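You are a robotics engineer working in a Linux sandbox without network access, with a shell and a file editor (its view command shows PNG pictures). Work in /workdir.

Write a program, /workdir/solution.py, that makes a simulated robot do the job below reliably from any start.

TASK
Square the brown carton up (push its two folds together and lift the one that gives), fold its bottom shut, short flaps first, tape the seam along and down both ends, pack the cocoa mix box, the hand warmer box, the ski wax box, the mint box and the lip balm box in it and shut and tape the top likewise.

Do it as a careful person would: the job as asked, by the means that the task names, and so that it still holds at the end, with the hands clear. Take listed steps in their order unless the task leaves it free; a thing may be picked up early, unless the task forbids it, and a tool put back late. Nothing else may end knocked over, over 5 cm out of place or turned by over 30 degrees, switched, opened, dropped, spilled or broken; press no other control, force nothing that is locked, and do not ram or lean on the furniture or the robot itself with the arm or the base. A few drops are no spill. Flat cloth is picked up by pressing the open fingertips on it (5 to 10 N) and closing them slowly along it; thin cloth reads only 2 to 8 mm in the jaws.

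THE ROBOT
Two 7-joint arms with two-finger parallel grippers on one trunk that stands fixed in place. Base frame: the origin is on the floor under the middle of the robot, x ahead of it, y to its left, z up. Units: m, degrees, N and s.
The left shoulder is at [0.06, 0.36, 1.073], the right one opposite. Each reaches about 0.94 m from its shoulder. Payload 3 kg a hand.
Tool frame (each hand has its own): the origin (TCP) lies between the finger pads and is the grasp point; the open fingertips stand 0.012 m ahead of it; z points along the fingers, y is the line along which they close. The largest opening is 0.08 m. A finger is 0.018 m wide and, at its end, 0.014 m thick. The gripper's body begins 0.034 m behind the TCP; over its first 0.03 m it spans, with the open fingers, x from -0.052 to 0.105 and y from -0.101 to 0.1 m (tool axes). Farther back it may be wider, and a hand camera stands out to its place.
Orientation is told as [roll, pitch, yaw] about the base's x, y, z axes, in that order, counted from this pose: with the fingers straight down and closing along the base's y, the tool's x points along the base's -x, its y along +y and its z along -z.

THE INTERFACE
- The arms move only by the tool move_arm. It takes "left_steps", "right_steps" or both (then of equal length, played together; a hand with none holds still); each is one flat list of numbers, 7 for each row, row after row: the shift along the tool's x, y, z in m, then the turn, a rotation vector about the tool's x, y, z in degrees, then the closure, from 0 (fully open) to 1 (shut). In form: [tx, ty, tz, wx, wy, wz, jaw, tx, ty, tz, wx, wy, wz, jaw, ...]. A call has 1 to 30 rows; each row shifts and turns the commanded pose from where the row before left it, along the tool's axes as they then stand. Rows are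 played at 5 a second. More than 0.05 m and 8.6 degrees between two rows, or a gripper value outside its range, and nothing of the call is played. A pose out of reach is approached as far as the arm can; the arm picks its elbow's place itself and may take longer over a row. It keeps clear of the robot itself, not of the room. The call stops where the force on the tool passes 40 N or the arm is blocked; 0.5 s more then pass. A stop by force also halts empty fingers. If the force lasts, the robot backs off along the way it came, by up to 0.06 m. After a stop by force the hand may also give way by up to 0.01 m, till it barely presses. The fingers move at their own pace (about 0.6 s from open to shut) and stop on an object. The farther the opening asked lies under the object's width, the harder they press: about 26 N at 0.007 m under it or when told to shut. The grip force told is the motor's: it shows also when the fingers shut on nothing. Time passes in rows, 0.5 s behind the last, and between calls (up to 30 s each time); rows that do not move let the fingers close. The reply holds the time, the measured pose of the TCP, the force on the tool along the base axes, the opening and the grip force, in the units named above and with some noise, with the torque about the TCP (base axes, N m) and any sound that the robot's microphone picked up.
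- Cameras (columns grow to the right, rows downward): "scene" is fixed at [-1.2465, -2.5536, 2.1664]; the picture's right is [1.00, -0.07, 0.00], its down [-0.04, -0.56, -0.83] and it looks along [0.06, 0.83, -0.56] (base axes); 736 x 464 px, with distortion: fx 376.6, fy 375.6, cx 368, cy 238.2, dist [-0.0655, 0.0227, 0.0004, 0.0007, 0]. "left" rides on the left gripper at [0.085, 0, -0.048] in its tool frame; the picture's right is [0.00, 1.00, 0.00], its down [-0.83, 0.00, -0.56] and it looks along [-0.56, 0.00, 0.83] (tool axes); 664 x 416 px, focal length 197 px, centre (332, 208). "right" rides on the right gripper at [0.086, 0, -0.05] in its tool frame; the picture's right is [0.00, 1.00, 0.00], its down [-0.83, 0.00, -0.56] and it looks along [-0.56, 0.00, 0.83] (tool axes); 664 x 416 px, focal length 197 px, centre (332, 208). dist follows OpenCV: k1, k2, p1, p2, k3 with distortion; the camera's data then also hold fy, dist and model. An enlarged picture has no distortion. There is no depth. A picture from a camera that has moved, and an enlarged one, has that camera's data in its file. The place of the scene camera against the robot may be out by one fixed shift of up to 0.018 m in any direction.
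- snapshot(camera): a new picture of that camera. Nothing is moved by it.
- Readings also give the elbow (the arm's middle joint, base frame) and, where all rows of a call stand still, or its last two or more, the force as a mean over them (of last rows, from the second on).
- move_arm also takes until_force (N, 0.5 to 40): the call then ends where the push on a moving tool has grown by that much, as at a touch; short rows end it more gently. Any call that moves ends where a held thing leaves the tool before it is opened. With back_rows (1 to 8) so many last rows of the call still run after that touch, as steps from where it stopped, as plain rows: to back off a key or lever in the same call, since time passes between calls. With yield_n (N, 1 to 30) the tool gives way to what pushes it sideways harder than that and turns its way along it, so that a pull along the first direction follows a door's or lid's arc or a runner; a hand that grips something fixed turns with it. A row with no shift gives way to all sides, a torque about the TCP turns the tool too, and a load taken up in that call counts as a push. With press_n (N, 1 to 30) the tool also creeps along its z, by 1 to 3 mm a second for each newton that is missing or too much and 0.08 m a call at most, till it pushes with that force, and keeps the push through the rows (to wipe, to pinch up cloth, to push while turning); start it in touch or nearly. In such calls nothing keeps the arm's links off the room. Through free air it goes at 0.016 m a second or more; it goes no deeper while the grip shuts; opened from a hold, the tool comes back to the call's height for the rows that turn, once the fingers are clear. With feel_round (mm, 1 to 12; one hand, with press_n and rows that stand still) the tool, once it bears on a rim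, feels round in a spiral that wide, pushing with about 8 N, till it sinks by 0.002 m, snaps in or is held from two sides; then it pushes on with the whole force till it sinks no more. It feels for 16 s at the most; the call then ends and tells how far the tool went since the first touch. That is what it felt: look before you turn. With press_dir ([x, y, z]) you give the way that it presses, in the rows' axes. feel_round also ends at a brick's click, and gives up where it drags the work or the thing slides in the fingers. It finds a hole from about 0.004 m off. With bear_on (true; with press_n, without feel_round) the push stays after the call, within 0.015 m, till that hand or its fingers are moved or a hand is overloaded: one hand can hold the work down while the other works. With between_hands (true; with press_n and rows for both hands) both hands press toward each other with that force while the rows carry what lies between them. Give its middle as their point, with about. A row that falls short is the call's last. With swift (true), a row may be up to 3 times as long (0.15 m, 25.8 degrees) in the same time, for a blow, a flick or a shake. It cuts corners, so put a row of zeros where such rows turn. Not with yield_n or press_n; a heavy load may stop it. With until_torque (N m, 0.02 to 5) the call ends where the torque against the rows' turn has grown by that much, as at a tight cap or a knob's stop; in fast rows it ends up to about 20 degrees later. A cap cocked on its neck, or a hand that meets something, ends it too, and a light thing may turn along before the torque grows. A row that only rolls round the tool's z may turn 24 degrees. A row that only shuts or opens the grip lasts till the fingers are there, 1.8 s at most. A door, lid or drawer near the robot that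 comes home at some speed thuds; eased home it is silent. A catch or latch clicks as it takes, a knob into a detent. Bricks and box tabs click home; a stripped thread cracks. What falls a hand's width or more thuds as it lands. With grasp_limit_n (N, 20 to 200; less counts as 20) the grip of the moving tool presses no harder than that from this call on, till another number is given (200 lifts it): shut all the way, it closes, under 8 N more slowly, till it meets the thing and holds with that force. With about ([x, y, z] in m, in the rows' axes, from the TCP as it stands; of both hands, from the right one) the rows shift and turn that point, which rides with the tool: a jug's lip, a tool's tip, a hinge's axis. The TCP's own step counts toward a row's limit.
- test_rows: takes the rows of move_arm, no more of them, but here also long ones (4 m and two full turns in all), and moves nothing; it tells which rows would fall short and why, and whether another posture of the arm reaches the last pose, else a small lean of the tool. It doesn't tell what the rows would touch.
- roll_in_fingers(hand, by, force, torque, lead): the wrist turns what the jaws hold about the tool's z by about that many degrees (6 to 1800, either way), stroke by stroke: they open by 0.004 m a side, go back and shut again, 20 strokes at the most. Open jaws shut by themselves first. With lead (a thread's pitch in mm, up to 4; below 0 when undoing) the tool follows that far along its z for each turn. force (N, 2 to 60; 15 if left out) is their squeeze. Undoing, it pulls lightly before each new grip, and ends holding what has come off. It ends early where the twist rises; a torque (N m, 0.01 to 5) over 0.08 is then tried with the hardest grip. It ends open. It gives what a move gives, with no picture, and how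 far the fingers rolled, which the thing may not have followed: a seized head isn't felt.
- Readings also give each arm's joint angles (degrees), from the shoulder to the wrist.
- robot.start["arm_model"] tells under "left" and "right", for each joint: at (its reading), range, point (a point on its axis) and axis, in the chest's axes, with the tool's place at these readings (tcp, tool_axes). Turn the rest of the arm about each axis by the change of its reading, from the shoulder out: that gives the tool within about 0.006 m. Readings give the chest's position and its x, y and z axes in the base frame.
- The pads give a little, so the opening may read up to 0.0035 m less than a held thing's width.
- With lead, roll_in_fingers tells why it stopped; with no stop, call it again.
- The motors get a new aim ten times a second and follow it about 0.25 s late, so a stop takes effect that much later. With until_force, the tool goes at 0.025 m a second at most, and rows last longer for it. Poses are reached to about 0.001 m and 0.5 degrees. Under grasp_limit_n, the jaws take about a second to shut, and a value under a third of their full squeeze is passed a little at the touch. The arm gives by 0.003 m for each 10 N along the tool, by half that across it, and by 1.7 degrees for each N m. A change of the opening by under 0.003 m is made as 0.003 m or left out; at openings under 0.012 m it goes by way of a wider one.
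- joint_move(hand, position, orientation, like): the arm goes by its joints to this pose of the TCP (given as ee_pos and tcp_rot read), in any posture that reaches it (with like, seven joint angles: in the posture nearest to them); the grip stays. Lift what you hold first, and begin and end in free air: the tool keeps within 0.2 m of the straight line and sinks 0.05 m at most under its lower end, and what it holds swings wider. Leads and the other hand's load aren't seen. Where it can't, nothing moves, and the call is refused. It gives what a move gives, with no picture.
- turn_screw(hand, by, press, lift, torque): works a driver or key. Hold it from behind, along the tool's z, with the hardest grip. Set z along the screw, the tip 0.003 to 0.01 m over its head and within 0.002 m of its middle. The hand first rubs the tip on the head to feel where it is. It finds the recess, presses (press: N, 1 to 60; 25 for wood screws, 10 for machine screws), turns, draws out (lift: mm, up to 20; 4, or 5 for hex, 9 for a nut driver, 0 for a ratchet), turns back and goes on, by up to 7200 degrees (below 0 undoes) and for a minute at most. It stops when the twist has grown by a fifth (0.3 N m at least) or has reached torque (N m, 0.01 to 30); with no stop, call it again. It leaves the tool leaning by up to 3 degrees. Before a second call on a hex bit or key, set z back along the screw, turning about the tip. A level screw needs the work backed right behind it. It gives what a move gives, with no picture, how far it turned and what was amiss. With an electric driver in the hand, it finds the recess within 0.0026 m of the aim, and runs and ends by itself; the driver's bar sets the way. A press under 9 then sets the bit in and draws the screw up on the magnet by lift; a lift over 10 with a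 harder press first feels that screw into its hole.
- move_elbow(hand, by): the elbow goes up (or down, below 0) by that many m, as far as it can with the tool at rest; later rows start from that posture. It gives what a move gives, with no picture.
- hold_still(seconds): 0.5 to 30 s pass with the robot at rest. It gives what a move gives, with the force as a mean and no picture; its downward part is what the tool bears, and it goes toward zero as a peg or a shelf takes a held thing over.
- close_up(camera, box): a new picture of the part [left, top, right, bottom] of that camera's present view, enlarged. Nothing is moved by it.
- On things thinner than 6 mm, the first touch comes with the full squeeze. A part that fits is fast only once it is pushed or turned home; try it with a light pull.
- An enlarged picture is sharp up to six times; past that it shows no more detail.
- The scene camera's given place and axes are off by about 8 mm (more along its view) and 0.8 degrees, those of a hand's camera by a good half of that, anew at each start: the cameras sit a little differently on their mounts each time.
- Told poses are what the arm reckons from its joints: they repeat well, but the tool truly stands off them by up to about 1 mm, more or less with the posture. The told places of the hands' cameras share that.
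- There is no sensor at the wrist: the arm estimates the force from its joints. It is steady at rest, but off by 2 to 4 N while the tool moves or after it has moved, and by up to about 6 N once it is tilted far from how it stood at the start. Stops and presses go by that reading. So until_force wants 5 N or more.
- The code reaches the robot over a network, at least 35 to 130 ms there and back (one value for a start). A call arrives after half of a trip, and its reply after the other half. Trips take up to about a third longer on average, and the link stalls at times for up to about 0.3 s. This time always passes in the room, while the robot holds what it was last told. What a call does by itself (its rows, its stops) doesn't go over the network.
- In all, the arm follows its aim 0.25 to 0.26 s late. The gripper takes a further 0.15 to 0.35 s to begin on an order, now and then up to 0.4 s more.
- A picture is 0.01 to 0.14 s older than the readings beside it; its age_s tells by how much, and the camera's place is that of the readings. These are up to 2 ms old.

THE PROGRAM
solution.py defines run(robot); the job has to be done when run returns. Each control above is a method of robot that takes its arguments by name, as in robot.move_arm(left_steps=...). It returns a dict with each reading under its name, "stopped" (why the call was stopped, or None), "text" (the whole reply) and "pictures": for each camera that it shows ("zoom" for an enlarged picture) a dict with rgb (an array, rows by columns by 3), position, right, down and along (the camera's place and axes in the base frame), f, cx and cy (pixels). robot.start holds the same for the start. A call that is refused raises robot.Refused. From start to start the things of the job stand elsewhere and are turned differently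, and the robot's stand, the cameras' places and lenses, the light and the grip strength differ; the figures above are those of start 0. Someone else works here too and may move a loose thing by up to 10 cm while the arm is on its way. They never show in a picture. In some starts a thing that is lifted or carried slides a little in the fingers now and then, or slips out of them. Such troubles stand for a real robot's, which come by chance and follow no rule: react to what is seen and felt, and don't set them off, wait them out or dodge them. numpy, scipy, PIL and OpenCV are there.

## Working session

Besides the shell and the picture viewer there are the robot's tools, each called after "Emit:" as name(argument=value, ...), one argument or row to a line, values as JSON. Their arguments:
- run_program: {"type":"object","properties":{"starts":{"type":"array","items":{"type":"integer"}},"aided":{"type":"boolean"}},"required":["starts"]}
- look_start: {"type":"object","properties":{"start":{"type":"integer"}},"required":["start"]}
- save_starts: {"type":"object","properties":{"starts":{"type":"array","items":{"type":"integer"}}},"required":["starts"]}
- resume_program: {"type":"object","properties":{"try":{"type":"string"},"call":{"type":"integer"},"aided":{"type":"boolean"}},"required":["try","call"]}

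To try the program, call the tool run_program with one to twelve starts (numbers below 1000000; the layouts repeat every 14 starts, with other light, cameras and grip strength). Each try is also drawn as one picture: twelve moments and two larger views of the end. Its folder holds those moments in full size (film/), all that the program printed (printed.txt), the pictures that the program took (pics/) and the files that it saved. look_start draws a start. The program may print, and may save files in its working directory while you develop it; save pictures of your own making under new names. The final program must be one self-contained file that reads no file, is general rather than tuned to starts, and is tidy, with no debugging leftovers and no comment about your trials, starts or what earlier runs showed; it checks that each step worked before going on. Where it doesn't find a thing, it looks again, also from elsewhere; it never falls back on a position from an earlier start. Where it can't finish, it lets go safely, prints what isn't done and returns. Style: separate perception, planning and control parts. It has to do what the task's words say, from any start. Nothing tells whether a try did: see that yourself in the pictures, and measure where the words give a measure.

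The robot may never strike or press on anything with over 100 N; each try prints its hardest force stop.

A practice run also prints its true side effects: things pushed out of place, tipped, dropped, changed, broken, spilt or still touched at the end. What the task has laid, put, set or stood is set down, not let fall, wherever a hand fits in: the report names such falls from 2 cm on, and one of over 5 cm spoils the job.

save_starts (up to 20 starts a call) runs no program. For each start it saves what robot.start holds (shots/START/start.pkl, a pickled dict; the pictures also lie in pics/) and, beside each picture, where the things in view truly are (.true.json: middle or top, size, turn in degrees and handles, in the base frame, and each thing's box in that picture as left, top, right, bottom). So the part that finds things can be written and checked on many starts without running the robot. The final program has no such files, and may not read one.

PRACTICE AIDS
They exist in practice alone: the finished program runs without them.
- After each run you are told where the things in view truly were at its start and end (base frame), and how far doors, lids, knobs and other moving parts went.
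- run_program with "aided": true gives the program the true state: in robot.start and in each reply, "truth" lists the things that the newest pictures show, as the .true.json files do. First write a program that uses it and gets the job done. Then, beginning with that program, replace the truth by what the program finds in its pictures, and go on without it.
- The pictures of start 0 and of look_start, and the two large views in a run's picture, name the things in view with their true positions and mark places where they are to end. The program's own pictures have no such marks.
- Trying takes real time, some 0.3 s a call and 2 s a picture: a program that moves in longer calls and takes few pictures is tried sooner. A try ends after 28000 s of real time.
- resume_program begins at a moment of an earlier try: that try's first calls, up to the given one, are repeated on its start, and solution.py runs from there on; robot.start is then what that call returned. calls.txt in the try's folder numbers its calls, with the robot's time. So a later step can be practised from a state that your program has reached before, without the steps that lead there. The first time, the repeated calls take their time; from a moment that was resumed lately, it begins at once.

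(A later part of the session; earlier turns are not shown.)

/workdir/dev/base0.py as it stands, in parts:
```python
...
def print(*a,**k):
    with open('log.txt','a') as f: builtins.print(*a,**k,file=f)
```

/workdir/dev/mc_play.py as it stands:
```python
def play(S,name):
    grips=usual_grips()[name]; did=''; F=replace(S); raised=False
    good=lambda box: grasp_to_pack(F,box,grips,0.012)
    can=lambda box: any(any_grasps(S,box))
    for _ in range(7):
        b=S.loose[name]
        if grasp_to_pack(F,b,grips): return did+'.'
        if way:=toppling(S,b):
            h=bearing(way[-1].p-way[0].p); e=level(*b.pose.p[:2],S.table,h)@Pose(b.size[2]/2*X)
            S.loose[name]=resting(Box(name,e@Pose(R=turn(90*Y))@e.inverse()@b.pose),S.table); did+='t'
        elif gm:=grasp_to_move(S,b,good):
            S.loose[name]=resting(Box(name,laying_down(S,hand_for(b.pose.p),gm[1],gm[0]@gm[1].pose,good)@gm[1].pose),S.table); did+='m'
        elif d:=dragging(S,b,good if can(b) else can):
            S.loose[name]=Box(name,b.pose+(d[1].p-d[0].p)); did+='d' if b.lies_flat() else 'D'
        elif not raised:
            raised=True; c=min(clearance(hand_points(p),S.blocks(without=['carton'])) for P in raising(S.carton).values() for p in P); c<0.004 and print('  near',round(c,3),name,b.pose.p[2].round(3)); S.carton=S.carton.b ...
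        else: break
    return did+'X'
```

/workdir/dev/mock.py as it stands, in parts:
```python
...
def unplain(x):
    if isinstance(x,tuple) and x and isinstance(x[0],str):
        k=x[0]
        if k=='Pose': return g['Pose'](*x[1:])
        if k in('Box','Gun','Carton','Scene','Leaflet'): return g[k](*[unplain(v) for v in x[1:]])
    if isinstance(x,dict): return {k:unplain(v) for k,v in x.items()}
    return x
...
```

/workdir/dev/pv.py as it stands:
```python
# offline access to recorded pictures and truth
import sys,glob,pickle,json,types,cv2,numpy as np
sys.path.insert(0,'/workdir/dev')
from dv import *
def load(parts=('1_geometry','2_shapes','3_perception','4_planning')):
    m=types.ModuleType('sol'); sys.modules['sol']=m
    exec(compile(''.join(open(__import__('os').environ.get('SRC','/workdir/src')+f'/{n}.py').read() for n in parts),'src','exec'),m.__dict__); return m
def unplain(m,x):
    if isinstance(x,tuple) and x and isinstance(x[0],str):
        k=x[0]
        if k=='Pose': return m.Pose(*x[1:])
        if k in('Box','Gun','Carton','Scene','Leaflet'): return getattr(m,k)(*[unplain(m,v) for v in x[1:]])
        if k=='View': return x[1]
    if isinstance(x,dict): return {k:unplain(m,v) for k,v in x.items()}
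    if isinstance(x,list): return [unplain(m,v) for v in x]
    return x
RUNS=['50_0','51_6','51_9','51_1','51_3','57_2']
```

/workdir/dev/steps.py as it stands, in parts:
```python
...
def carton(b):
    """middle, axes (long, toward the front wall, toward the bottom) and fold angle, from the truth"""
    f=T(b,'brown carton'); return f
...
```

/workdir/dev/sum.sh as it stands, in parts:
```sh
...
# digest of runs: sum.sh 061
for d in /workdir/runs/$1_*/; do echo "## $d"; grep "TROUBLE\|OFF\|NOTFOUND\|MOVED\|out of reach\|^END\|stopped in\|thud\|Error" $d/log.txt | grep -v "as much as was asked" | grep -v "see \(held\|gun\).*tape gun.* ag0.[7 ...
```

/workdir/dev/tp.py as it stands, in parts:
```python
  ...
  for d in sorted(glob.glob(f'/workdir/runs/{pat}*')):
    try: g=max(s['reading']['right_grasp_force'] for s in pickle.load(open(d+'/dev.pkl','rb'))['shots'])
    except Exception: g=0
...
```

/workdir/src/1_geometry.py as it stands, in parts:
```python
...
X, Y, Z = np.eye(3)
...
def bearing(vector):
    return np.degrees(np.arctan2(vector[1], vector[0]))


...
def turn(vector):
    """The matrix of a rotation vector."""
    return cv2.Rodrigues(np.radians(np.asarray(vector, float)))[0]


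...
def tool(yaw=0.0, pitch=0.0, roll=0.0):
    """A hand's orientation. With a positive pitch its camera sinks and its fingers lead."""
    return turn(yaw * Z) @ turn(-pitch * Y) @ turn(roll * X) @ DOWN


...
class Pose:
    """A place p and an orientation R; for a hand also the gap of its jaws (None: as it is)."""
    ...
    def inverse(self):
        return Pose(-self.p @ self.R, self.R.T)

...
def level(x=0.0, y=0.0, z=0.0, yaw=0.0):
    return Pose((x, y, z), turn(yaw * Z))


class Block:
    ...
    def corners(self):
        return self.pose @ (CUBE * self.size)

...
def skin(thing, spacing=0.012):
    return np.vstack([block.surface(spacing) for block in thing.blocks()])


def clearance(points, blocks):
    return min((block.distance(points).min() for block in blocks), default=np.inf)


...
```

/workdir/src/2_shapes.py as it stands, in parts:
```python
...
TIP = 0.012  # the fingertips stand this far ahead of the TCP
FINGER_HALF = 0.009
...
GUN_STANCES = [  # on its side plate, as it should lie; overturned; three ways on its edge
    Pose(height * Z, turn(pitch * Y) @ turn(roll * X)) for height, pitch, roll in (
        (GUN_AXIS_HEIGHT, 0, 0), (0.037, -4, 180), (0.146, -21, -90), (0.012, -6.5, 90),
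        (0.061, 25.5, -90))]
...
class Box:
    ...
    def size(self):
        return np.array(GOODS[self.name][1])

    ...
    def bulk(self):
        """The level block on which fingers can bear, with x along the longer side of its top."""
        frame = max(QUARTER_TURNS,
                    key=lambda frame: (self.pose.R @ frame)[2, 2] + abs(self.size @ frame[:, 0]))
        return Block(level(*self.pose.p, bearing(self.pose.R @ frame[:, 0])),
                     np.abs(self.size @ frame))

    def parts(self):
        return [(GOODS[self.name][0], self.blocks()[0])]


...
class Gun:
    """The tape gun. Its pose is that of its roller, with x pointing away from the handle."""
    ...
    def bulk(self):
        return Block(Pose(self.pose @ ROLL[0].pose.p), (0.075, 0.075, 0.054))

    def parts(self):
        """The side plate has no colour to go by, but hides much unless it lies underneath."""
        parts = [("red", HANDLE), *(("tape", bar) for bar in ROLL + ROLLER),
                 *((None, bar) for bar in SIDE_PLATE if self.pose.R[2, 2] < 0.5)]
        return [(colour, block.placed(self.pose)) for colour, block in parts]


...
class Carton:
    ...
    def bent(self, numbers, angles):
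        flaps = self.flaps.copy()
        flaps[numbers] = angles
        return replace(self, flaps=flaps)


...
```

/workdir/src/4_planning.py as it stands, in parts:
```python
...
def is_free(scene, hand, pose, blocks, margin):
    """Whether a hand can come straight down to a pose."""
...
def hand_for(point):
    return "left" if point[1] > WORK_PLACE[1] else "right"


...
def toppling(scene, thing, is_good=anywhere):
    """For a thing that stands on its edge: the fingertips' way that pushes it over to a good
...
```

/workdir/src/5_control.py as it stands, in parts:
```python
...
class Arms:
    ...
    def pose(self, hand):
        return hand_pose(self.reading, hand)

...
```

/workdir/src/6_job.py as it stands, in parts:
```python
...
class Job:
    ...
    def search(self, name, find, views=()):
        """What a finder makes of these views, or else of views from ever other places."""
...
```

```bash
cd /workdir; sed -n '17,18p;33,62p' runs/092_start3013/log.txt | cut -c1-520
```

```text
  16 t28.7 survey>feel_table l[580,360,803]F[0,-1,0]w0.0 q[-2,24,2,133,-2,23,1]  [679,68,742]-81/0
   mounts {'l': '[6,3,5][1,3,-2]', 'r': '[-1,-2,-2][1,0,2]'} table 0.7401 flat[691,-6,740] yaw9.3 skew88.0 [0,0,0,0,0,0,0,0]; tape gun[888,-445,769] yaw1.7 tilt0; cocoa mix box[899,120,758] yaw-3.2 tilt0; hand warmer box[858,255,758] yaw3.4 tilt0; ski wax box[712,271,754] yaw111.3 tilt0; mint box[773,-264,752] yaw130.8 tilt0; lip balm box[589,-273,751] yaw145.9 tilt0
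== recover (call 28)
  29 t64.9 is_holding>wait   [679,68,742]-81/0
  30 t66.3 recover>draw_off l[777,349,817]F[0,0,-3]w51.4 q[-26,49,28,97,-43,28,-153]  [679,68,742]-81/0
  31 t68.9 recover>draw_off l[777,348,1017]F[-1,0,-2]w51.4 q[-34,31,42,96,-29,46,-163]  [679,68,742]-81/0
  32 t71.8 lay_box_down>travel l[778,350,811]F[-1,0,-2]w51.4 q[-25,49,28,96,-43,28,-153]  [679,68,742]-81/0
   see held [33]: cocoa mix box[812,349,795] yaw-1.3 tilt5 ag0.95 moved[-4,-1,-2][0,5,-1]  
  34 t73.3 draw_off>lay_box_down l[780,350,810]F[-2,0,-1]w51.4 q[-23,48,24,98,-47,21,-147]  [679,68,742]-81/0
  35 t75.6 lay_box_down>descend l[780,350,772]F[0,0,4]w51.2 q[-20,53,21,96,-49,18,-145]  [679,68,742]-81/0
  36 t76.8 let_go>grip l[780,350,771]F[-1,0,3]w76.2 q[-21,53,21,95,-49,19,-145]  [679,68,742]-81/0
  37 t78.6 lay_box_down>let_go l[780,351,851]F[-2,-1,0]w76.2 q[-26,44,28,100,-44,24,-150]  [679,68,742]-81/0
   see box [38]: cocoa mix box[818,351,758] yaw1.1 tilt0 ag0.97  
  39 t85.0 search>travel l[644,171,1090]F[-1,0,0]w80.0 q[-7,13,23,100,7,71,6] r[599,-165,1090]F[-1,0,0]w80.0 q[-6,3,23,113,13,63,19]  [679,68,742]-81/0
   see carton [40, 41]: flat[691,-6,740] yaw9.3 skew88.5 [0,0,0,0,0,0,0,0] ag1.00  
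  42 t88.0 park>travel l[560,280,1080]F[-2,-1,0]w80.0 q[-11,-8,19,126,4,62,7] r[560,-400,1081]F[1,0,-1]w80.0 q[-16,-8,11,126,2,62,-6] 
   see gun [43, 44]: tape gun[889,-444,769] yaw2.1 tilt0 ag0.89  
   see box [43, 44]: cocoa mix box[820,352,758] yaw1.0 tilt0 ag0.96  
   see box [43, 44]: hand warmer box[858,255,758] yaw2.5 tilt0 ag0.99  
   see box [43, 44]: ski wax box[741,314,754] yaw112.5 tilt0 ag0.99 MOVED 0.052 1  
   see box [43, 44]: mint box[773,-264,752] yaw129.2 tilt0 ag0.99  
   see box [43, 44]: lip balm box[589,-273,751] yaw145.0 tilt0 ag0.99  
== make room for the carton (call 44, t 88.0)
  45 t95.4 approach>travel l[820,353,844]F[-2,-1,0]w75.0 q[-18,58,29,68,-29,60,-166]  [679,68,742]-81/0
   see box [46]: cocoa mix box[818,351,758] yaw1.2 tilt0 ag0.98  
  47 t96.5 approach_box>approach l[819,352,844]F[-2,0,0]w75.0 q[-18,58,29,68,-29,60,-166]  [679,68,742]-81/0
  48 t99.9 take_box>descend l[819,353,774]F[0,-1,2]w75.0 q[-17,65,27,66,-30,56,-165]  [679,68,742]-81/0
  49 t102.0 take_hold>grip l[819,352,774]F[0,-1,2]w51.0 q[-17,65,27,66,-30,56,-165]  [679,68,742]-81/0
  50 t103.1 is_holding>wait   [679,68,742]-81/0
  51 t104.7 take_box>take_hold l[818,352,824]F[0,-1,-2]w51.0 q[-18,60,28,68,-29,58,-165]  [679,68,742]-81/0
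  52 t111.5 lay_box_down>travel l[816,369,847]F[-1,0,0]w51.0 q[2,53,-4,70,4,57,18]  [679,68,742]-81/0
  53 t114.4 lay_box_down>travel l[816,375,813]F[-1,0,-1]w51.0 q[9,58,-15,69,16,55,81]  [679,68,742]-81/0
```

View /workdir/runs/092_start3013/film.png

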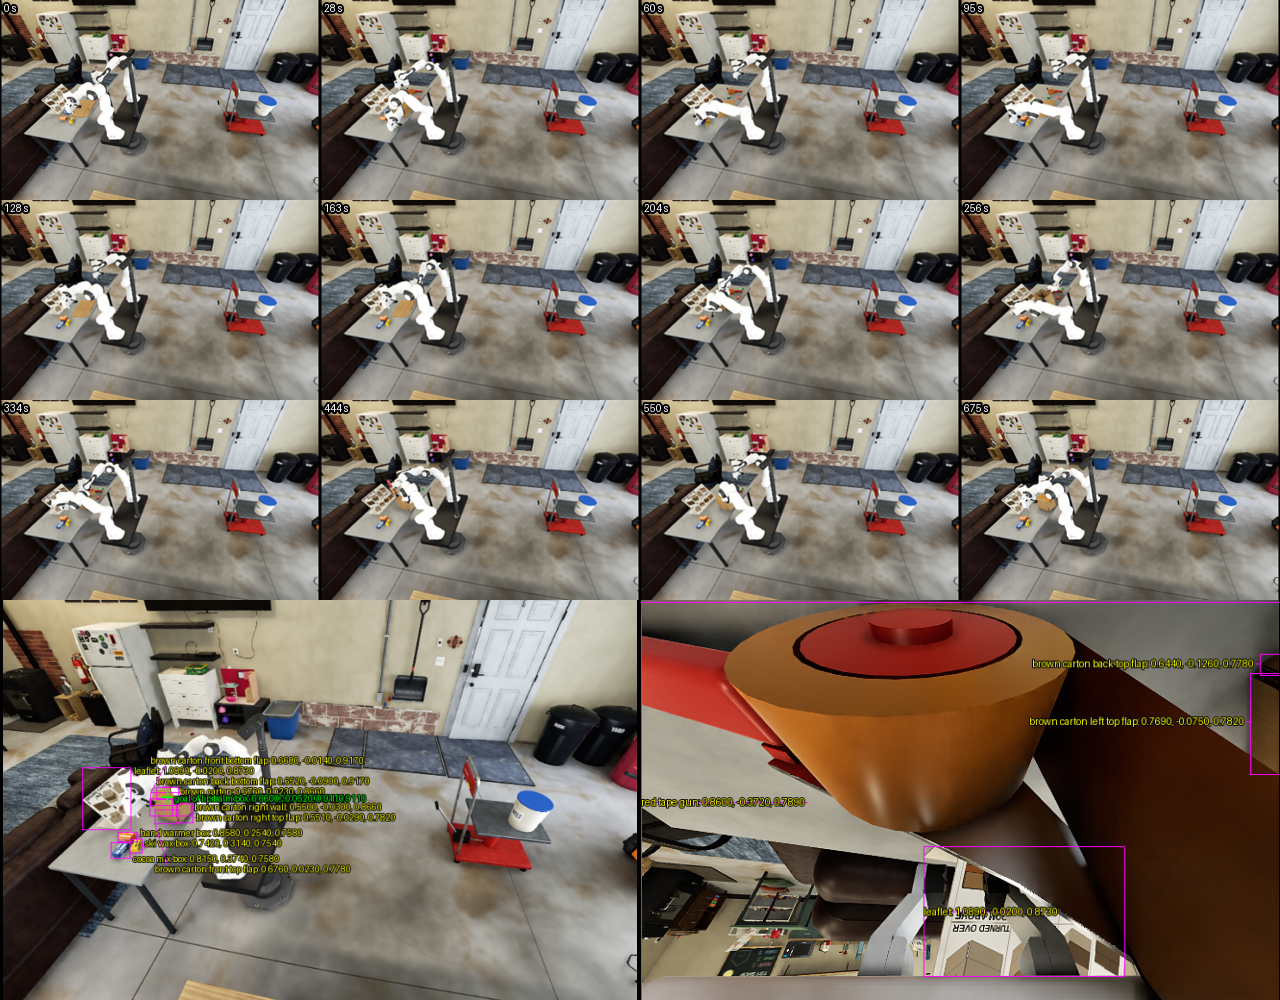

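```bash
cd /workdir; grep -n "^def \|^class " src/4_planning.py; python3 - <<'E'
import re
s=open('src/4_planning.py').read()
for n in ['toppling','fingers_on','hand_points','clearance','fetching','can_take','hoisting','unhoisting']:
    m=re.search(r'^def '+n+r'\(.*?(?=^\S)',s,re.S|re.M)
    print(m.group(0) if m else n+' none')
E
```

```text
29:def placed(frame, paths):
33:def part(paths, start, stop=None):
37:def work_pose(table):
43:def wrist_twist(hand, orientation):
48:def toward_shoulder(hand, point):
52:def shoulder_and_wrist(hand, pose):
58:def stretch(hand, pose):
62:def in_reach(hand, pose):
69:def forearm_points(hand, pose):
77:def transit(scene, starts, twists, goals, load=None):
103:def rising(hand, pose, table):
113:def parked(hand, table):
117:def carton_viewpoints(carton):
124:def lookouts(scene):
135:def at_folds(carton, opening, lift, left_tilt, right_tilt, play, shift=0.0):
148:def squaring(carton):
179:def wall_grip(frame, spot, roll, slant, reach):
192:def carrying(carton, result, tip, lift, spot, roll, slants):
220:def turning_over(carton):
232:def place_to_square(carton):
249:def sliding(scene, moved):
261:def centring(carton):
269:def long_hinge(side):
273:def short_hinge(side):
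277:def on_flap(hinge, angle, radius, orientation, gap, face=1, finger=0):
293:def spreading(carton):
309:def raising(carton):
321:def folding_short(carton):
336:def holding_short(carton):
344:def folding_long(carton, hand):
358:def holding_seam(carton):
367:def holding_beside_seam(carton):
379:def taking_gun(gun):
387:def gun_at(carton, along, height, slope, aside=0.0, lean=0.0):
399:def to_far_wall():
404:def up_far_wall(along, dab):
410:def over_far_edge():
417:def along_seam(height):
427:def from_near_wall():
435:def slots(packed, name):
457:def setting_down(packed, slot, held):
488:def slot_and_grips(packed, name):
506:def usual_grips():
515:def is_inside(box):
522:def is_free(scene, hand, pose, blocks, margin):
532:def hand_for(point):
536:def grasp_to_pack(scene, box, grips, margin=0.004):
548:def from_under_flaps(carton, box):
561:def anywhere(thing):
566:def any_grasps(scene, box):
586:def laying_down(scene, hand, held, old, is_good):
610:def grasp_to_move(scene, box, is_good):
617:def toppling(scene, thing, is_good=anywhere):
642:def fingers_on(thing, hand):
657:def dragging(scene, thing, is_good, margin=0.008):
689:def drawing_out(scene, box, is_good):
698:def packing_scene(scene, name, gun):
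706:def needed_room(scene):
720:def can_take(scene, gun):
726:def fetching(scene, gun):
740:def hoisting(scene, gun):
759:def unhoisting(scene, home, side):
def toppling(scene, thing, is_good=anywhere):
    """For a thing that stands on its edge: the fingertips' way that pushes it over to a good
    place, if possible onto its underside; or None."""
    if abs(thing.pose.R[2, 2]) > sin(8):
        return None
    middle, thickness = thing.bulk().pose.p, thing.bulk().size.min()
    hand, blocks = hand_for(middle), scene.blocks(without=[thing.name])
    height = min(2 * (middle[2] - scene.table) - 0.009, 0.09)
    for pitch, side, half_turn in product((0, 20, -20), (-1, 1), (0, 180)):
        heading = bearing(side * thing.pose.R[:, 2])
        edge = level(*middle[:2], scene.table, heading) @ Pose(thickness / 2 * X)
        fallen = replace(thing, pose=edge @ Pose(R=turn(90 * Y)) @ edge.inverse() @ thing.pose)
        fingers = Pose(R=tool(half_turn, pitch), gap=0.02)
        lead = max((fingers @ (x, 0, TIP) for x in (FINGER_HALF, -FINGER_HALF)), key=X.dot)
        touches = [turn(angle * Y) @ (-thickness, 0, height) for angle in range(0, 51, 10)]
        way = [edge @ (fingers + (touch - lead)) for touch in [touches[0] - 0.02 * X, *touches]]
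        ahead = fallen.bulk().corners()[:, 0]
        if (clearance(skin(fallen), blocks) > 0.012
                and WORK_AREA[0][0] < ahead.min() and ahead.max() < WORK_AREA[0][1]
                and all(is_free(scene, hand, pose, blocks, 0.01) for pose in way[::2])
                and is_good(fallen)):
            return way
    return None



def fingers_on(thing, hand):
    """A hand's poses with its fingertips on a thing, the plainest first."""
    bulk = thing.bulk()
    length, width, height = bulk.size
    yaws = (90, 270, 60, 120, 240, 300, 0, 180, 30, 150, 210, 330)
    end = (length / 2 - 0.014) * bulk.pose.R[:, 0]
    spots = (0 * X, (width / 2 - 0.008) * toward_shoulder(hand, bulk.pose.p), end, -end)
    for spot, pitch, yaw in product(spots, (0, 20, 30, 40), yaws):
        span = min(length / max(abs(sin(yaw)), 1e-3), width / max(abs(cos(yaw)), 1e-3))
        grip = Pose((height / 2 + TIP * cos(pitch) + FINGER_HALF * sin(pitch)) * Z,
                    tool(yaw, pitch), max(span - 0.048 - np.linalg.norm(spot), 0.012))
        grip += np.multiply(grip.p - grip @ (FINGER_HALF * (pitch > 0), 0, TIP), (1, 1, 0))
        yield bulk.pose @ grip + spot



hand_points none
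clearance none
def fetching(scene, gun):
    """The drag that brings the gun to where it can be handled, or at least nearer to that."""
    def is_handy(dragged):
        return can_take(scene, dragged) or hoisting(scene, dragged)

    def gain(dragged):
        before, after = (each.bulk().pose.p[:2] - GUN_PLACE for each in (gun, dragged))
        return np.linalg.norm(before) - np.linalg.norm(after)

    return (dragging(scene, gun, is_handy)
            or dragging(scene, gun, lambda dragged: gain(dragged) > 0.1)
            or dragging(scene, gun, lambda dragged: gain(dragged) > 0.03))



def can_take(scene, gun):
    """Whether the gun lies so that it can be taken for taping."""
    grasp, blocks = gun.pose @ GUN_GRIP.with_gap(0.048), scene.blocks(without=[gun.name])
    return gun.pose.R[2, 2] > cos(5) and is_free(scene, "right", grasp, blocks, 0.002)



def hoisting(scene, gun):
    """The right hand's pose at the end of the handle, and the one above it at which the gun
    hangs from the fingers; or None."""
    end, across = gun.pose @ HANDLE_END, gun.pose.R[:, 1]
    if abs(across[2]) > sin(25):
        return None
    blocks, down = scene.blocks(without=[gun.name]), unit(across * across[2] - Z)
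    end[2] = max(end[2], scene.table + 0.019)
    for pitch, side, share in product((0, 20, -20, 40, -40), (1, -1), (0.7, 0.3, 0)):
        fingers = turn(pitch * across) @ down
        axes = np.column_stack([side * np.cross(across, fingers), side * across, fingers])
        pinch = Pose(end, axes, 0.055)
        hanging = pinch + (share * (gun.bulk().pose.p - end) + 0.33 * Z)
        if (in_reach("right", hanging) and is_free(scene, "right", pinch, blocks, 0.004)
                and clearance(pinch @ palm_points(), gun.blocks()) > 0.004):
            return pinch, hanging.with_gap(None)
    return None



unhoisting none
```

```bash
cd /workdir; cat src/2_shapes.py; sed -n 515,535p src/4_planning.py
```

```text
# ======================================================================================
# Shapes: the hand and the things of the job
# ======================================================================================

FULL_GAP = 0.08
TIP = 0.012  # the fingertips stand this far ahead of the TCP
FINGER_HALF = 0.009
PALM = [  # the hand's body, rear block, camera, its bracket and the wrist; with a point spacing
    (Block.spanning((-0.02, 0.02), (-0.102, 0.102), (-0.1, -0.034)), 0.011),
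    (Block.spanning((-0.055, -0.02), (-0.016, 0.016), (-0.083, -0.047)), 0.012),
    (Block(Pose((0.0935, 0, -0.0688), turn(-25 * Y)), (0.028, 0.044, 0.025)), 0.012),
    (Block.spanning((0.02, 0.08), (-0.016, 0.016), (-0.09, -0.064)), 0.016),
    (Block.spanning((-0.05, 0.05), (-0.055, 0.055), (-0.26, -0.11)), 0.04)]

CARD = 0.004
INNER_LENGTH, INNER_WIDTH = 0.2195, 0.1505
LONG_HINGE, SHORT_HINGE = 0.0505, 0.047  # from the carton's middle, along its tube
FLAP = 0.076
FLAT_SKEW = 88.0
LEFT, RIGHT, FAR, NEAR = range(4)  # the flaps of the upper end of a standing carton
LONG_FLAPS, SHORT_FLAPS = [LEFT, RIGHT], [FAR, NEAR]

GOODS = {  # in packing order
    "cocoa mix box": ("blue", (0.105, 0.052, 0.036)),
    "hand warmer box": ("orange", (0.100, 0.052, 0.036)),
    "ski wax box": ("yellow", (0.095, 0.045, 0.028)),
    "mint box": ("green", (0.080, 0.046, 0.024)),
    "lip balm box": ("red", (0.075, 0.040, 0.022)),
}

GUN_AXIS_HEIGHT = 0.029  # of the gun's middle plane when it lies on the table
ROLLER_RADIUS = 0.012
ROLL = [Block(level(-0.106, 0.0595, 0, yaw), (0.106, 0.0211, 0.048))  # bars that make up a disc
        for yaw in np.arange(0, 180, 22.5)]
ROLLER = [Block(level(yaw=yaw), (0.0235, 0.0097, 0.048)) for yaw in range(0, 180, 45)]
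SIDE_PLATE = [Block(level(-0.125, 0.045, -0.028), (0.114, 0.066, 0.002)),
              Block(level(-0.089, 0.013, -0.028, -9), (0.184, 0.028, 0.002)),
              Block(level(-0.047, 0.033, -0.028, -40), (0.105, 0.03, 0.002))]
HANDLE = Block.spanning((-0.295, -0.163), (0.0215, 0.0435), (-0.015, 0.015))
HANDLE_END = np.array([-0.275, 0.0325, 0])  # where the gun can swing clear of the palm
GUN_HEAD = Block.spanning((-0.165, 0.012), (-0.012, 0.113), (-0.029, 0.029))
GUN_STANCES = [  # on its side plate, as it should lie; overturned; three ways on its edge
    Pose(height * Z, turn(pitch * Y) @ turn(roll * X)) for height, pitch, roll in (
        (GUN_AXIS_HEIGHT, 0, 0), (0.037, -4, 180), (0.146, -21, -90), (0.012, -6.5, 90),
        (0.061, 25.5, -90))]

LEAFLET = Block.spanning((-0.005, 0.04), (-0.22, 0.22), (0, 0.28)).placed(Pose(R=turn(20 * Y)))


def finger_points(gap):
    """Points along the edges of both fingers, in the tool frame."""
    points = []
    for back in np.linspace(0, 0.046, 13):
        thickness = np.interp(back, [0.015, 0.032], [0.0145, 0.0265])
        half = FINGER_HALF + back / 30
        points += [(x * half, y * (gap / 2 + outer), TIP - back)
                   for x, y, outer in product((-1, 1), (-1, 1), (0, thickness))]
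    return np.array(points)


@lru_cache(maxsize=None)
def palm_points():
    return np.vstack([block.surface(spacing) for block, spacing in PALM])


def hand_blocks(pose):
    tip, root = (0.01, (-0.001, 0.017), (-0.008, TIP + 0.001)), (0.012, (0, 0.03), (-0.04, -0.008))
    fingers = [Block.spanning((-half, half), side * (pose.gap / 2 + np.array(across)), along)
               for side in (1, -1) for half, across, along in (tip, root)]
    return [block.placed(pose) for block in fingers + [block for block, _ in PALM]]


def hand_pose(reading, hand):
    angles = Rotation.from_euler("xyz", reading[hand + "_tcp_rot"], degrees=True)
    return Pose(reading[hand + "_ee_pos"], angles.as_matrix() @ DOWN,
                min(reading[hand + "_grip_width"], FULL_GAP))


def hand_points(pose):
    return pose @ np.vstack([finger_points(pose.gap), palm_points()])


@dataclass(frozen=True)
class Box:
    """One of the goods. Its pose is that of its middle, with x along its length."""
    name: str
    pose: Pose

    @property
    def size(self):
        return np.array(GOODS[self.name][1])

    def lies_flat(self):
        return abs(self.pose.R[2, 2]) > cos(8)

    def blocks(self):
        return [Block(self.pose, self.size)]

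    def bulk(self):
        """The level block on which fingers can bear, with x along the longer side of its top."""
        frame = max(QUARTER_TURNS,
                    key=lambda frame: (self.pose.R @ frame)[2, 2] + abs(self.size @ frame[:, 0]))
        return Block(level(*self.pose.p, bearing(self.pose.R @ frame[:, 0])),
                     np.abs(self.size @ frame))

    def parts(self):
        return [(GOODS[self.name][0], self.blocks()[0])]


@dataclass(frozen=True)
class Gun:
    """The tape gun. Its pose is that of its roller, with x pointing away from the handle."""
    pose: Pose
    name = "tape gun"

    def lies_flat(self):
        return abs(self.pose.R[2, 2]) > cos(20)

    def blocks(self):
        return [HANDLE.placed(self.pose), GUN_HEAD.placed(self.pose)]

    def bulk(self):
        return Block(Pose(self.pose @ ROLL[0].pose.p), (0.075, 0.075, 0.054))

    def parts(self):
        """The side plate has no colour to go by, but hides much unless it lies underneath."""
        parts = [("red", HANDLE), *(("tape", bar) for bar in ROLL + ROLLER),
                 *((None, bar) for bar in SIDE_PLATE if self.pose.R[2, 2] < 0.5)]
        return [(colour, block.placed(self.pose)) for colour, block in parts]


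@dataclass(frozen=True)
class Leaflet:
    """The instructions that stand behind the work. Their pose is the middle of their foot."""
    pose: Pose
    name = "leaflet"

    def blocks(self):
        return [LEAFLET.placed(self.pose)]


@dataclass(frozen=True)
class Carton:
    """The carton. Its pose lies on the table under its middle, x pointing off the robot.

    It is "flat", "lying" on a short wall with its tube along x, or "standing" with its long
    walls along x. Flaps are 0 in line with their wall and 90 when shut; the first four are
    those of the upper (or farther) end.
    """
    pose: Pose
    stance: str
    skew: float = 0.0
    flaps: np.ndarray = field(default_factory=lambda: np.zeros(8))
    name = "carton"

    @cached_property
    def _panels(self):
        """The long walls, the short walls and the flaps, about the middle."""
        leaning = turn(self.skew * X) @ Z
        long, short, tube = {"flat": (Y, leaning, X), "lying": (leaning, Y, X),
                             "standing": (X, turn(self.skew * Z) @ Y, Z)}[self.stance]
        pairs = ((long, INNER_LENGTH, short, INNER_WIDTH, LONG_HINGE),
                 (short, INNER_WIDTH, long, INNER_LENGTH, SHORT_HINGE))
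        walls, flaps = [], [None] * 8
        for index, (pair, side) in enumerate(product(pairs, (1, -1))):
            run, length, other, spacing, hinge = pair
            out = side * unit(other - run * (other @ run))
            middle = side * other * spacing / 2 + out * CARD / 2
            walls.append(Block(Pose(middle, np.column_stack([run, out, tube])),
                               (length, CARD, 2 * hinge)))
            for number, end in ((index, tube), (index + 4, -tube)):
                along = end * cos(self.flaps[number]) - out * sin(self.flaps[number])
                axes = np.column_stack([run, np.cross(along, run), along])
                flaps[number] = Block(Pose(middle + end * hinge + along * FLAP / 2, axes),
                                      (length - CARD, CARD, FLAP))
        return walls + flaps

    @cached_property
    def middle(self):
        return self.pose + Z * -min(panel.corners()[:, 2].min() for panel in self._panels)

    def blocks(self):
        return [panel.placed(self.middle) for panel in self._panels]

    def parts(self):
        return [("brown", block) for block in self.blocks()]

    def is_open(self):
        """Whether it stands on a shut end, ready to be packed."""
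        return self.stance == "standing" and self.flaps[4:].min() > 45

    def is_spread(self):
        return self.flaps[LONG_FLAPS].max() < -45

    def bent(self, numbers, angles):
        flaps = self.flaps.copy()
        flaps[numbers] = angles
        return replace(self, flaps=flaps)


@dataclass
class Scene:
    """What is known of the table and of the things on it."""
    table: float
    carton: Carton = None
    gun: Gun = None
    loose: dict = field(default_factory=dict)  # the boxes on the table, by name
    packed: dict = field(default_factory=dict)  # those in the carton, in its frame
    instead: list = field(default_factory=list)  # other shapes that the carton may be in
    missed: list = field(default_factory=list)  # hand poses that have proved out of reach
    leaflet: Leaflet = None

    def blocks(self, without=()):
        things = [self.carton, self.gun, self.leaflet, *self.loose.values(),
                  *(Box(name, self.carton.pose @ box.pose) for name, box in self.packed.items())]
        return [block for thing in things if thing and thing.name not in without
                for block in thing.blocks()]


def is_inside(box):
    low, high = np.sort(box.blocks()[0].corners(), axis=0)[[0, -1]]
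    return (np.maximum(-low, high) < (SEAM_END + 0.004, INNER_WIDTH / 2 + 0.008, RIM + 0.004)).all()


# ---- Grasping a box ----

def is_free(scene, hand, pose, blocks, margin):
    """Whether a hand can come straight down to a pose."""
    if (not all(in_reach(hand, pose + up * Z) for up in (0, 0.12))
            or any(np.less(pose.apart(other), (0.13, 20)).all() for other in scene.missed)):
        return False
    cloud = np.vstack([hand_points(pose), forearm_points(hand, pose)])
    return (cloud[:, 2].min() > scene.table + 0.002
            and all(clearance(cloud + up * Z, blocks) > margin for up in (0, 0.03, 0.06, 0.1)))


def hand_for(point):
    return "left" if point[1] > WORK_PLACE[1] else "right"
```

```bash
cd /workdir; cat dev/exp_gundrop.py; cat dev/drop.sh; sed -n 1,28p src/4_planning.py
```

```text
#!/bin/bash
for d in /workdir/runs/$1*; do echo $d; sed -n '/== put the tape gun back/,$p' $d/log.txt | grep "PROBE\|TROUBLE\|Error\|see gun.*\(MOVED\)\|gun.*NOTF" | sed 's/ q\[[^]]*\]//g' | sed "s/'name': 'red tape gun', //; s/'size.*'yaw/'yaw/; s/'box.*//; s/'foot_top.*//; s/ [bflr][BT]-*[0-9]*//g; s/ l wall[0-9]*//; s/PROBE //; s/'//g; s/tape gun//; s/^result True.*/result True/; s/   see gun//; s/{centre: //" | cut -c1-${2:-100} | uniq | grep -v "MOVED 0.0[0-4]" | awk '/NOTF/{n++; if(n>2) next} {print}' | head -${3:-30}; done
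# ======================================================================================
# Planning: paths are lists of hand poses, by hand
# ======================================================================================

SHOULDER = np.array([0.06, 0.36, 1.073])
FULL_STRETCH = 0.712  # from a shoulder to its wrist
USUAL_TABLE = 0.75  # a table's height, until it has been measured
WORK_PLACE = (0.66, -0.06)  # where both arms can work on the carton
WORK_YAW = -15.0
WORK_AREA = ((0.555, 0.92), (-0.5, 0.42))  # x and y within which boxes may be laid
GUN_PLACE = (0.7, -0.42)  # where the right hand can get at the gun from all sides
SPREAD = -68.0  # about where the long flaps stay once they have been spread

SEAM_END = INNER_LENGTH / 2 + CARD
TAPE_DOWN = 0.046  # how far the tape runs down the end walls: nearly to their middle
FAR_SLOPE, NEAR_SLOPE = 106.0, 3.0  # of the gun on these walls
CUTTING_SLOPE = 50.0
GUN_GRIP = Pose((-0.171, HANDLE.pose.p[1], -0.006), tool(pitch=14))  # in the gun's frame
GUN_READY = (SEAM_END + 0.035, 0.01, 50, -0.17, 40)  # the key at which the gun comes and goes

# Two stacks of boxes, askew so that the fingers find room: middle and yaw in the carton.
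FAR_STACK, NEAR_STACK = (0.043, -0.008, 27.0), (-0.046, 0.013, 207.0)
STACKS = dict(zip(GOODS, (FAR_STACK, FAR_STACK, NEAR_STACK, NEAR_STACK, NEAR_STACK)))
FLOOR, RIM = 2 * CARD - 0.001, LONG_HINGE + SHORT_HINGE - 0.002  # inside, over the table
PICK_PLAY, RELEASE_PLAY = 0.022, 0.008  # of the jaws round a box
GRASP_DEPTH = 0.004  # of the TCP under a box's top

cat: dev/exp_gundrop.py: No such file or directory
```

```bash
cd /workdir; ls dev; cat dev/resume.py; cat dev/build.sh; cat dev/*gundrop*; sed -n 1,200p dev/mc.py
```

```text
base0.py
build.sh
drop.sh
dv.py
ed.py
f.sh
fw.py
hue.py
kin.py
last.sh
lay.py
m.py
mc.py
mc_play.py
mcv.py
mkpack.py
mock.py
mounts.pkl
overlay_check.py
overlay_exp.py
overlay_exp_boxdrop.py
overlay_exp_gundrop.py
overlay_log.py
overlay_stop.py
overlay_truth.py
overlay_zoom.py
p1.py
p2.py
p3.py
p4.py
p5.py
p6.py
p7.py
packscenes.pkl
plan_test.py
pr.py
pt.py
pv.py
q.py
r.py
resume.py
scenes.pkl
scenes.py
show.sh
sq.sh
st.py
steps.py
sum.sh
t1.py
t2.py
t3.py
t4.py
t5.py
t6.py
t7.py
t8.py
t9.py
tidy.py
tools.py
tp.py
truth.py
# resume.py RUN_NUMBER CALL : appends an overlay that restores the job's state as it was at that call
import sys,glob,pickle,base64
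a=sys.argv[1].split("_"); d=glob.glob(f"/workdir/runs/{int(a[0]):03d}_"+("start"+a[1] if len(a)>1 else "*")+"/")[0]; D=pickle.load(open(d+"dev.pkl","rb"))
if len(sys.argv)<3: print({k:v[0] for k,v in D['states'].items()}); sys.exit()
c=int(sys.argv[2]); blob=base64.b64encode(pickle.dumps(D['states'][c])).decode()
open('/workdir/solution.py','a').write(f'''

import base64
def unplain(x):
    if isinstance(x,tuple) and x and isinstance(x[0],str):
        k=x[0]
        if k=='Pose': return Pose(*x[1:])
        if k in('Box','Gun','Carton','Scene','Leaflet'): return globals()[k](*[unplain(v) for v in x[1:]])
    if isinstance(x,dict): return {{k:unplain(v) for k,v in x.items()}}
    if isinstance(x,list): return [unplain(v) for v in x]
    return x
_all_steps=Job.steps
def _resumed(s):
    what,scene,home,mounts=pickle.loads(base64.b64decode("{blob}"))
    s.scene,s.gun_home=unplain(scene),unplain(home); DEV['call']={c}; s.surveyed=True
    if mounts is not None: s.eyes.mounts=unplain(mounts)
    steps=_all_steps(s); return steps[[w for w,_ in steps].index(what):]
Job.steps=_resumed
''')
print(d,c,D['states'][c][0])
#!/bin/bash
# build.sh [overlay ...]
cd /workdir; cat src/[1-6]_*.py > solution.py
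for o in "$@"; do cat dev/overlay_$o.py >> solution.py; done
python3 -m py_compile solution.py && wc -l solution.py

def exp_drop(s):
    arms,scene=s.arms,s.scene
    rng=np.random.default_rng(int(scene.gun.pose.p[0]*1e6)+SEED)
    for trial,phase in enumerate(PHASES(rng)):
        def get():
            s.ready_gun(); s.centre(); s.park('right')
            if phase in('out','in'): arms.move(s.approach_carton(holding_seam),0.006)
            elif phase=='back': b=holding_beside_seam(scene.carton); s.travel({'left':b['left'][3]+0.05*Z}); arms.move(part(b,3,5),0.008)
            else: s.park('left')
            s.take_gun()
        if not s.attempt('take',get): break
        arms.resync('right'); home=arms.aim['right']
        way=lambda goal: transit(scene,arms.aim,{'right':arms.twist('right')},{'right':goal},s.held[1])['right']
        try:
            if phase!='out': s.travel({'right':s.gun_hand(GUN_READY)})
            if phase=='back': s.guide(from_near_wall()[:1:-1],0.025)
            P,step={'out':lambda:(way(s.gun_hand(GUN_READY)),0.036),'return':lambda:(way(home),0.036),'in':lambda:([s.gun_hand(k) for k in to_far_wall()[:2]],0.024),'back':lambda:([s.gun_hand(k) for k in from_near_wall()[3:]],0.025)}[phase]()
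            P=[a['right'] for a in arms._rows({'right':P},step,8)[1]]; k=int(rng.uniform(0,1)*len(P))
            log('PROBE drop',phase,k,len(P)); k=max(k-2,0)
            arms.move({'right':P[:k]+[p.with_gap(0.07) for p in P[k:k+4]]},0.04,8.3)
        except Trouble as t: log('PROBE stop',t)
        arms.wait(1); s.eyes.look(*SIDE); log('PROBE lies',TT('red tape gun'))
        with suppress(Trouble): s.recover()
        def back():
            try: s.return_gun()
            except Trouble as t: log('TROUBLE',t); raise
        ok=s.attempt('return',back); log('PROBE result',ok,TT('red tape gun'))
        if not ok: break
    raise SystemExit
_st=Job.steps
def _exp_steps(s):
    L=_st(s); i=[w for w,_ in L].index('tip the carton on its end'); return L[:i]+[('exp',lambda:exp_drop(s))]
Job.steps=_exp_steps
SEED=17
PHASES=lambda rng: [*rng.permutation(['out','return']),*rng.permutation(['back','in'])]
# Monte Carlo: can a moved or slipped box be packed?  mc.py mode seed count
from pt import *
SC={k:unplain(m,v) for k,v in pickle.load(open('/workdir/dev/packscenes.pkl','rb')).items()}
def sample(mode,seed):
    rng=np.random.default_rng(seed)
    while True:
        S=SC[rng.integers(14)]; i=rng.integers(5); names=list(GOODS); name=names[i]; packed={}
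        for n in names[:i]: packed[n]=Box(n,SLOT[n])
        S=replace(S,loose={n:S.loose[n] for n in names[i:]},packed=packed,carton=S.carton.bent(LONG_FLAPS,-73)); b=S.loose[name]
        if mode=='moved': b=Box(name,b.pose+rng.uniform(0.03,0.1)*turn(rng.uniform(0,360)*Z)@X)
        else:
            p=b.pose.p+rng.uniform(0,1)*(S.carton.pose.p-b.pose.p); l=S.carton.pose.inverse()@p
            if abs(l[1])<0.13: continue
            l[1]=np.sign(l[1])*max(abs(l[1]),0.175); p=S.carton.pose@l+rng.normal(0,0.035,3)
            R=[np.eye(3),turn(90*X),turn(90*Y)][rng.choice(3,p=(.6,.32,.08))]
            b=resting(Box(name,level(*p,rng.uniform(0,360))@Pose(R=R)),S.table)
        if clearance(skin(b,0.005),S.blocks(without=[name]))>0.003 and b.pose.p[0]>0.55 and b.pose.p[1]<0.44 and not is_inside(Box(name,S.carton.pose.inverse()@b.pose)):
            S.loose[name]=b; return S,name
SLOT={}; _p={}
for n,(_,size) in GOODS.items(): SLOT[n]=slot_and_grips(_p,n)[0]+size[2]/2*Z; _p[n]=Box(n,SLOT[n])
exec(open('/workdir/dev/mc_play.py').read())
if __name__=='__main__':
    mode,s0,n=sys.argv[1],int(sys.argv[2]),int(sys.argv[3]); import collections; C=collections.Counter(); TT=[]
    for seed in range(s0,s0+n):
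        S,name=sample(mode,seed); b=S.loose[name]; t0=time.process_time(); r=play(S,name); TT.append(time.process_time()-t0); C[r]+=1
        if r.endswith('X'):
            l=S.carton.pose.inverse()@b.pose; print(seed,name[:4],'local',(l.p*1000).round().astype(int),'abs',(b.pose.p[:2]*1000).round().astype(int),'yaw',round(nearest(l.yaw,0,180)),'fes'[int(np.abs(b.pose.R[2])[::-1].argmax())],r,flush=True)
    print(mode,C.most_common(),'t',np.percentile(TT,[50,90,100]).round(1))
```

```bash
cd /workdir; cat dev/pt.py | head -30; grep -h "see gun" runs/0[6-9]*/log.txt | grep "tilt\(8[0-9]\|90\)" | grep MOVED | sed 's/.*tape gun//' | cut -c1-60 | sort | uniq | head -40; sed -n 657,697p src/4_planning.py
```

```text
# perception test helpers
from pv import *
import time
m=load(); globals().update({k:v for k,v in m.__dict__.items() if not k.startswith('__')})
MOUNTS={r:{h:Pose(*p) for h,p in v.items()} for r,v in pickle.load(open('/workdir/dev/mounts.pkl','rb')).items()}
def view(r,call,mounts=None):
    p,s=shot(r,call); v=View(s['hand'],p,s['reading'],(mounts or MOUNTS.get(r) or {}).get(s['hand'],Pose())); v.rgb=p['rgb']; v.call=call; return v
def cases(r):
    for k,v,a,o,t in dev(r)['cases']: yield k,unplain(m,v),unplain(m,a),unplain(m,o),t
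def err(a,b,period=180):
    if a is None: return 'NONE'
    d=(a.pose.p-b.pose.p)*1000; s=f"{d[0]:.1f},{d[1]:.1f},{d[2]:.1f} yaw{nearest(a.pose.yaw-b.pose.yaw,0,period):.1f}"
    if isinstance(a,Carton): s+=f" skew{a.skew-b.skew:.1f} fl{np.round(a.flaps-b.flaps)[:4].astype(int).tolist()}"
    return s
def draw(v,things,reach=0.007,sc=1.5,blind=True):
    im=cv2.resize(v.rgb[:,:,::-1],None,fx=sc,fy=sc,interpolation=cv2.INTER_CUBIC)
    if blind:
        k=cv2.resize(v.screen,im.shape[1::-1],interpolation=cv2.INTER_NEAREST)<8; im[k]=im[k]*0.7+np.array([76,0,76])
    for t in things:
        if t is None: continue
        o=Outline(v,t.parts(),reach); B=[b for _,b in t.parts()]
        if not len(o.numbers): continue
        px=v.project(in_room(B,o.numbers,o.samples))[0][0]; ok=o.confirmed
        for p,g in zip(px,ok): cv2.circle(im,tuple(np.round(((p+0.5)*sc-0.5)*8).astype(int).tolist()),10,(0,255,0) if g else (0,0,255),-1,cv2.LINE_AA,3)
    im=im[::-1,::-1].copy(); cv2.putText(im,str(v.call),(3,14),0,0.5,(0,0,0),3); cv2.putText(im,str(v.call),(3,14),0,0.5,(0,255,255),1); return im
def sheet(ims,cols,out='/workdir/v/a.png'):
    while len(ims)%cols: ims=ims+[ims[0]*0]
    cv2.imwrite(out,np.vstack([np.hstack(ims[i:i+cols]) for i in range(0,len(ims),cols)]))
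[1150,117,801] yaw-27.9 tilt90 ag0.00 MOVED 0.680 90 OFF[348
[790,-233,886] yaw120.3 tilt90 ag0.96 MOVED 0.261 124 OFF[-3
[797,-243,886] yaw118.2 tilt90 ag0.93 MOVED 0.009 0 OFF[-32,
[802,-252,886] yaw117.6 tilt90 ag0.98 MOVED 0.009 0 OFF[-29,
[876,-447,753] yaw-68.9 tilt90 ag0.97 MOVED 0.140 100 OFF[44
def dragging(scene, thing, is_good, margin=0.008):
    """The hand's poses on a thing's top before and after the shortest shift that takes it well
    out to a good place; or None."""
    hand, blocks = hand_for(thing.bulk().pose.p), scene.blocks(without=[thing.name])
    points, near_end = skin(thing), thing.bulk().corners()[:, 0].min()
    starts = [pose for pose in fingers_on(thing, hand)
              if is_free(scene, hand, pose, blocks, margin)]
    if not starts or (isinstance(thing, Gun) and not thing.lies_flat()):
        return None

    def is_clear(shift):
        """The gun may shove those boxes aside that cannot get to the table's edge by it."""
        way = np.vstack([points + share * shift for share in np.linspace(0, 1, 8)])
        obstacles = [box for box in scene.loose.values() if isinstance(thing, Box)
                     or box.pose.p[0] + shift[0] < WORK_AREA[0][0] + 0.02]
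        return all(clearance(way, other.blocks())
                   > min(clearance(points, other.blocks()) - 0.001, 0.006)
                   for other in (scene.carton, scene.leaflet, *obstacles)
                   if other and other.name != thing.name)

    distances = (0.03, 0.045, 0.06, 0.09, 0.12, 0.15, 0.2, 0.25)
    for distance, heading in product(distances, range(0, 360, 10)):
        shift = distance * turn(heading * Z) @ X
        if near_end + shift[0] < WORK_AREA[0][0] or not is_clear(shift):
            continue
        if all(is_good(replace(thing, pose=thing.pose + share * shift)) for share in (0.8, 1)):
            for pose in starts:
                if all(is_free(scene, hand, pose + k * shift, blocks, margin) for k in (0.5, 1)):
                    return pose, pose + shift
    return None


def drawing_out(scene, box, is_good):
    """The drag that brings a box to where it can be grasped, or from there on to a good place."""
    def can_grasp(dragged):
        return any(any_grasps(scene, dragged))

    goal = is_good if can_grasp(box) else can_grasp
    return dragging(scene, box, goal) or dragging(scene, box, goal, margin=0)
```

```bash
cd /workdir/dev; cat > mg.py <<'E'
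# Monte Carlo: can a gun on its edge be toppled?
from pt import *
import glob
def scene_of(run,what='tape the bottom'):
    D=pickle.load(open(glob.glob(f'/workdir/runs/{run}')[0]+'/dev.pkl','rb'))
    for k,v in D['states'].items():
        if v[0]==what: return unplain(m,v[1])
def why(scene,thing):
    middle, thickness = thing.bulk().pose.p, thing.bulk().size.min()
    hand, blocks = hand_for(middle), scene.blocks(without=[thing.name])
    height = min(2 * (middle[2] - scene.table) - 0.009, 0.09)
    print('now',round(clearance(skin(thing),blocks),3),'height',round(height,3))
    for pitch, side, half_turn in product((0, 20, -20,40,-40), (-1, 1), (0, 180)):
        heading = bearing(side * thing.pose.R[:, 2])
        edge = level(*middle[:2], scene.table, heading) @ Pose(thickness / 2 * X)
        fallen = replace(thing, pose=edge @ Pose(R=turn(90 * Y)) @ edge.inverse() @ thing.pose)
        fingers = Pose(R=tool(half_turn, pitch), gap=0.02)
        lead = max((fingers @ (x, 0, TIP) for x in (FINGER_HALF, -FINGER_HALF)), key=X.dot)
        touches = [turn(angle * Y) @ (-thickness, 0, height) for angle in range(0, 51, 10)]
        way = [edge @ (fingers + (touch - lead)) for touch in [touches[0] - 0.02 * X, *touches]]
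        ahead = fallen.bulk().corners()[:, 0]
        print(pitch,side,half_turn,'fallen',round(clearance(skin(fallen), blocks),3),'x',ahead.min().round(3),ahead.max().round(3),'free',[is_free(scene, hand, pose, blocks, 0.01) for pose in way[::2]],'self',is_free(scene,hand,way[0],thing.blocks(),0.002),is_free(scene,hand,way[0],[b for _,b in thing.parts()],0.002))
if __name__=='__main__':
  for run,p,yaw,k in (('092_start3012',(876,-447),-68.9,3),('092_start3013',(790,-233),120.3,2)):
    S=scene_of(run); S.carton=S.carton.bent([0,1,2,3],88); S.gun=Gun(level(p[0]/1000,p[1]/1000,S.table,yaw)@GUN_STANCES[k]); print(run,S.gun.pose.yaw,bool(toppling(S,S.gun))); why(S,S.gun)
E
python3 mg.py | sed 's/np.//g; s/_//g'; grep -n "see carton" ../runs/092_start3012/log.txt | tail -2 | cut -c1-200
```

```text
092start3012 -68.9 False
now -0.0 height 0.09
0 -1 0 fallen -0.022 x 0.879 0.954 free [True, True, True, False] self True True
0 -1 180 fallen -0.022 x 0.879 0.954 free [True, False, False, False] self True True
0 1 0 fallen 0.002 x 0.718 0.793 free [False, False, False, True] self False False
0 1 180 fallen 0.002 x 0.718 0.793 free [False, False, True, True] self False False
20 -1 0 fallen -0.022 x 0.879 0.954 free [True, True, True, False] self True True
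20 -1 180 fallen -0.022 x 0.879 0.954 free [False, False, False, False] self False False
20 1 0 fallen 0.002 x 0.718 0.793 free [False, False, False, False] self False False
20 1 180 fallen 0.002 x 0.718 0.793 free [False, True, True, True] self True True
-20 -1 0 fallen -0.022 x 0.879 0.954 free [False, False, False, False] self False False
-20 -1 180 fallen -0.022 x 0.879 0.954 free [False, True, False, False] self False False
-20 1 0 fallen 0.002 x 0.718 0.793 free [False, False, True, False] self True True
-20 1 180 fallen 0.002 x 0.718 0.793 free [False, False, False, False] self False False
40 -1 0 fallen -0.022 x 0.879 0.954 free [False, False, True, False] self False False
40 -1 180 fallen -0.022 x 0.879 0.954 free [False, False, False, False] self False False
40 1 0 fallen 0.002 x 0.718 0.793 free [False, False, False, False] self False False
40 1 180 fallen 0.002 x 0.718 0.793 free [False, True, False, False] self False True
-40 -1 0 fallen -0.022 x 0.879 0.954 free [False, False, False, False] self False False
-40 -1 180 fallen -0.022 x 0.879 0.954 free [False, False, False, False] self False False
-40 1 0 fallen 0.002 x 0.718 0.793 free [False, False, False, False] self False False
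-40 1 180 fallen 0.002 x 0.718 0.793 free [False, False, False, False] self False False
092start3013 120.3 True
now 0.021 height 0.09
0 -1 0 fallen 0.028 x 0.86 0.935 free [True, True, True, False] self True True
0 -1 180 fallen 0.028 x 0.86 0.935 free [False, False, False, False] self False False
0 1 0 fallen 0.016 x 0.723 0.798 free [False, False, False, False] self False False
0 1 180 fallen 0.016 x 0.723 0.798 free [False, True, True, True] self False False
20 -1 0 fallen 0.028 x 0.86 0.935 free [True, True, True, True] self True True
20 -1 180 fallen 0.028 x 0.86 0.935 free [False, False, False, False] self False False
20 1 0 fallen 0.016 x 0.723 0.798 free [False, False, False, False] self False False
20 1 180 fallen 0.016 x 0.723 0.798 free [True, True, True, True] self False False
-20 -1 0 fallen 0.028 x 0.86 0.935 free [False, False, False, False] self False False
-20 -1 180 fallen 0.028 x 0.86 0.935 free [False, False, False, False] self False False
-20 1 0 fallen 0.016 x 0.723 0.798 free [False, False, False, False] self False False
-20 1 180 fallen 0.016 x 0.723 0.798 free [False, False, False, False] self False False
40 -1 0 fallen 0.028 x 0.86 0.935 free [False, True, True, True] self False False
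40 -1 180 fallen 0.028 x 0.86 0.935 free [False, False, False, False] self False False
40 1 0 fallen 0.016 x 0.723 0.798 free [False, False, False, False] self False False
40 1 180 fallen 0.016 x 0.723 0.798 free [True, True, True, False] self False False
-40 -1 0 fallen 0.028 x 0.86 0.935 free [False, False, False, False] self False False
-40 -1 180 fallen 0.028 x 0.86 0.935 free [False, False, False, False] self False False
-40 1 0 fallen 0.016 x 0.723 0.798 free [False, False, False, False] self False False
-40 1 180 fallen 0.016 x 0.723 0.798 free [False, False, False, False] self False False
315:   see carton [295, 296]: standing[675,4,741] yaw13.6 skew-3.2 [87,83,83,85,0,0,0,0] ag0.82  
326:   see carton [301, 302]: standing[675,4,741] yaw13.6 skew-3.3 [86,83,83,85,0,0,0,0] ag0.85  
```

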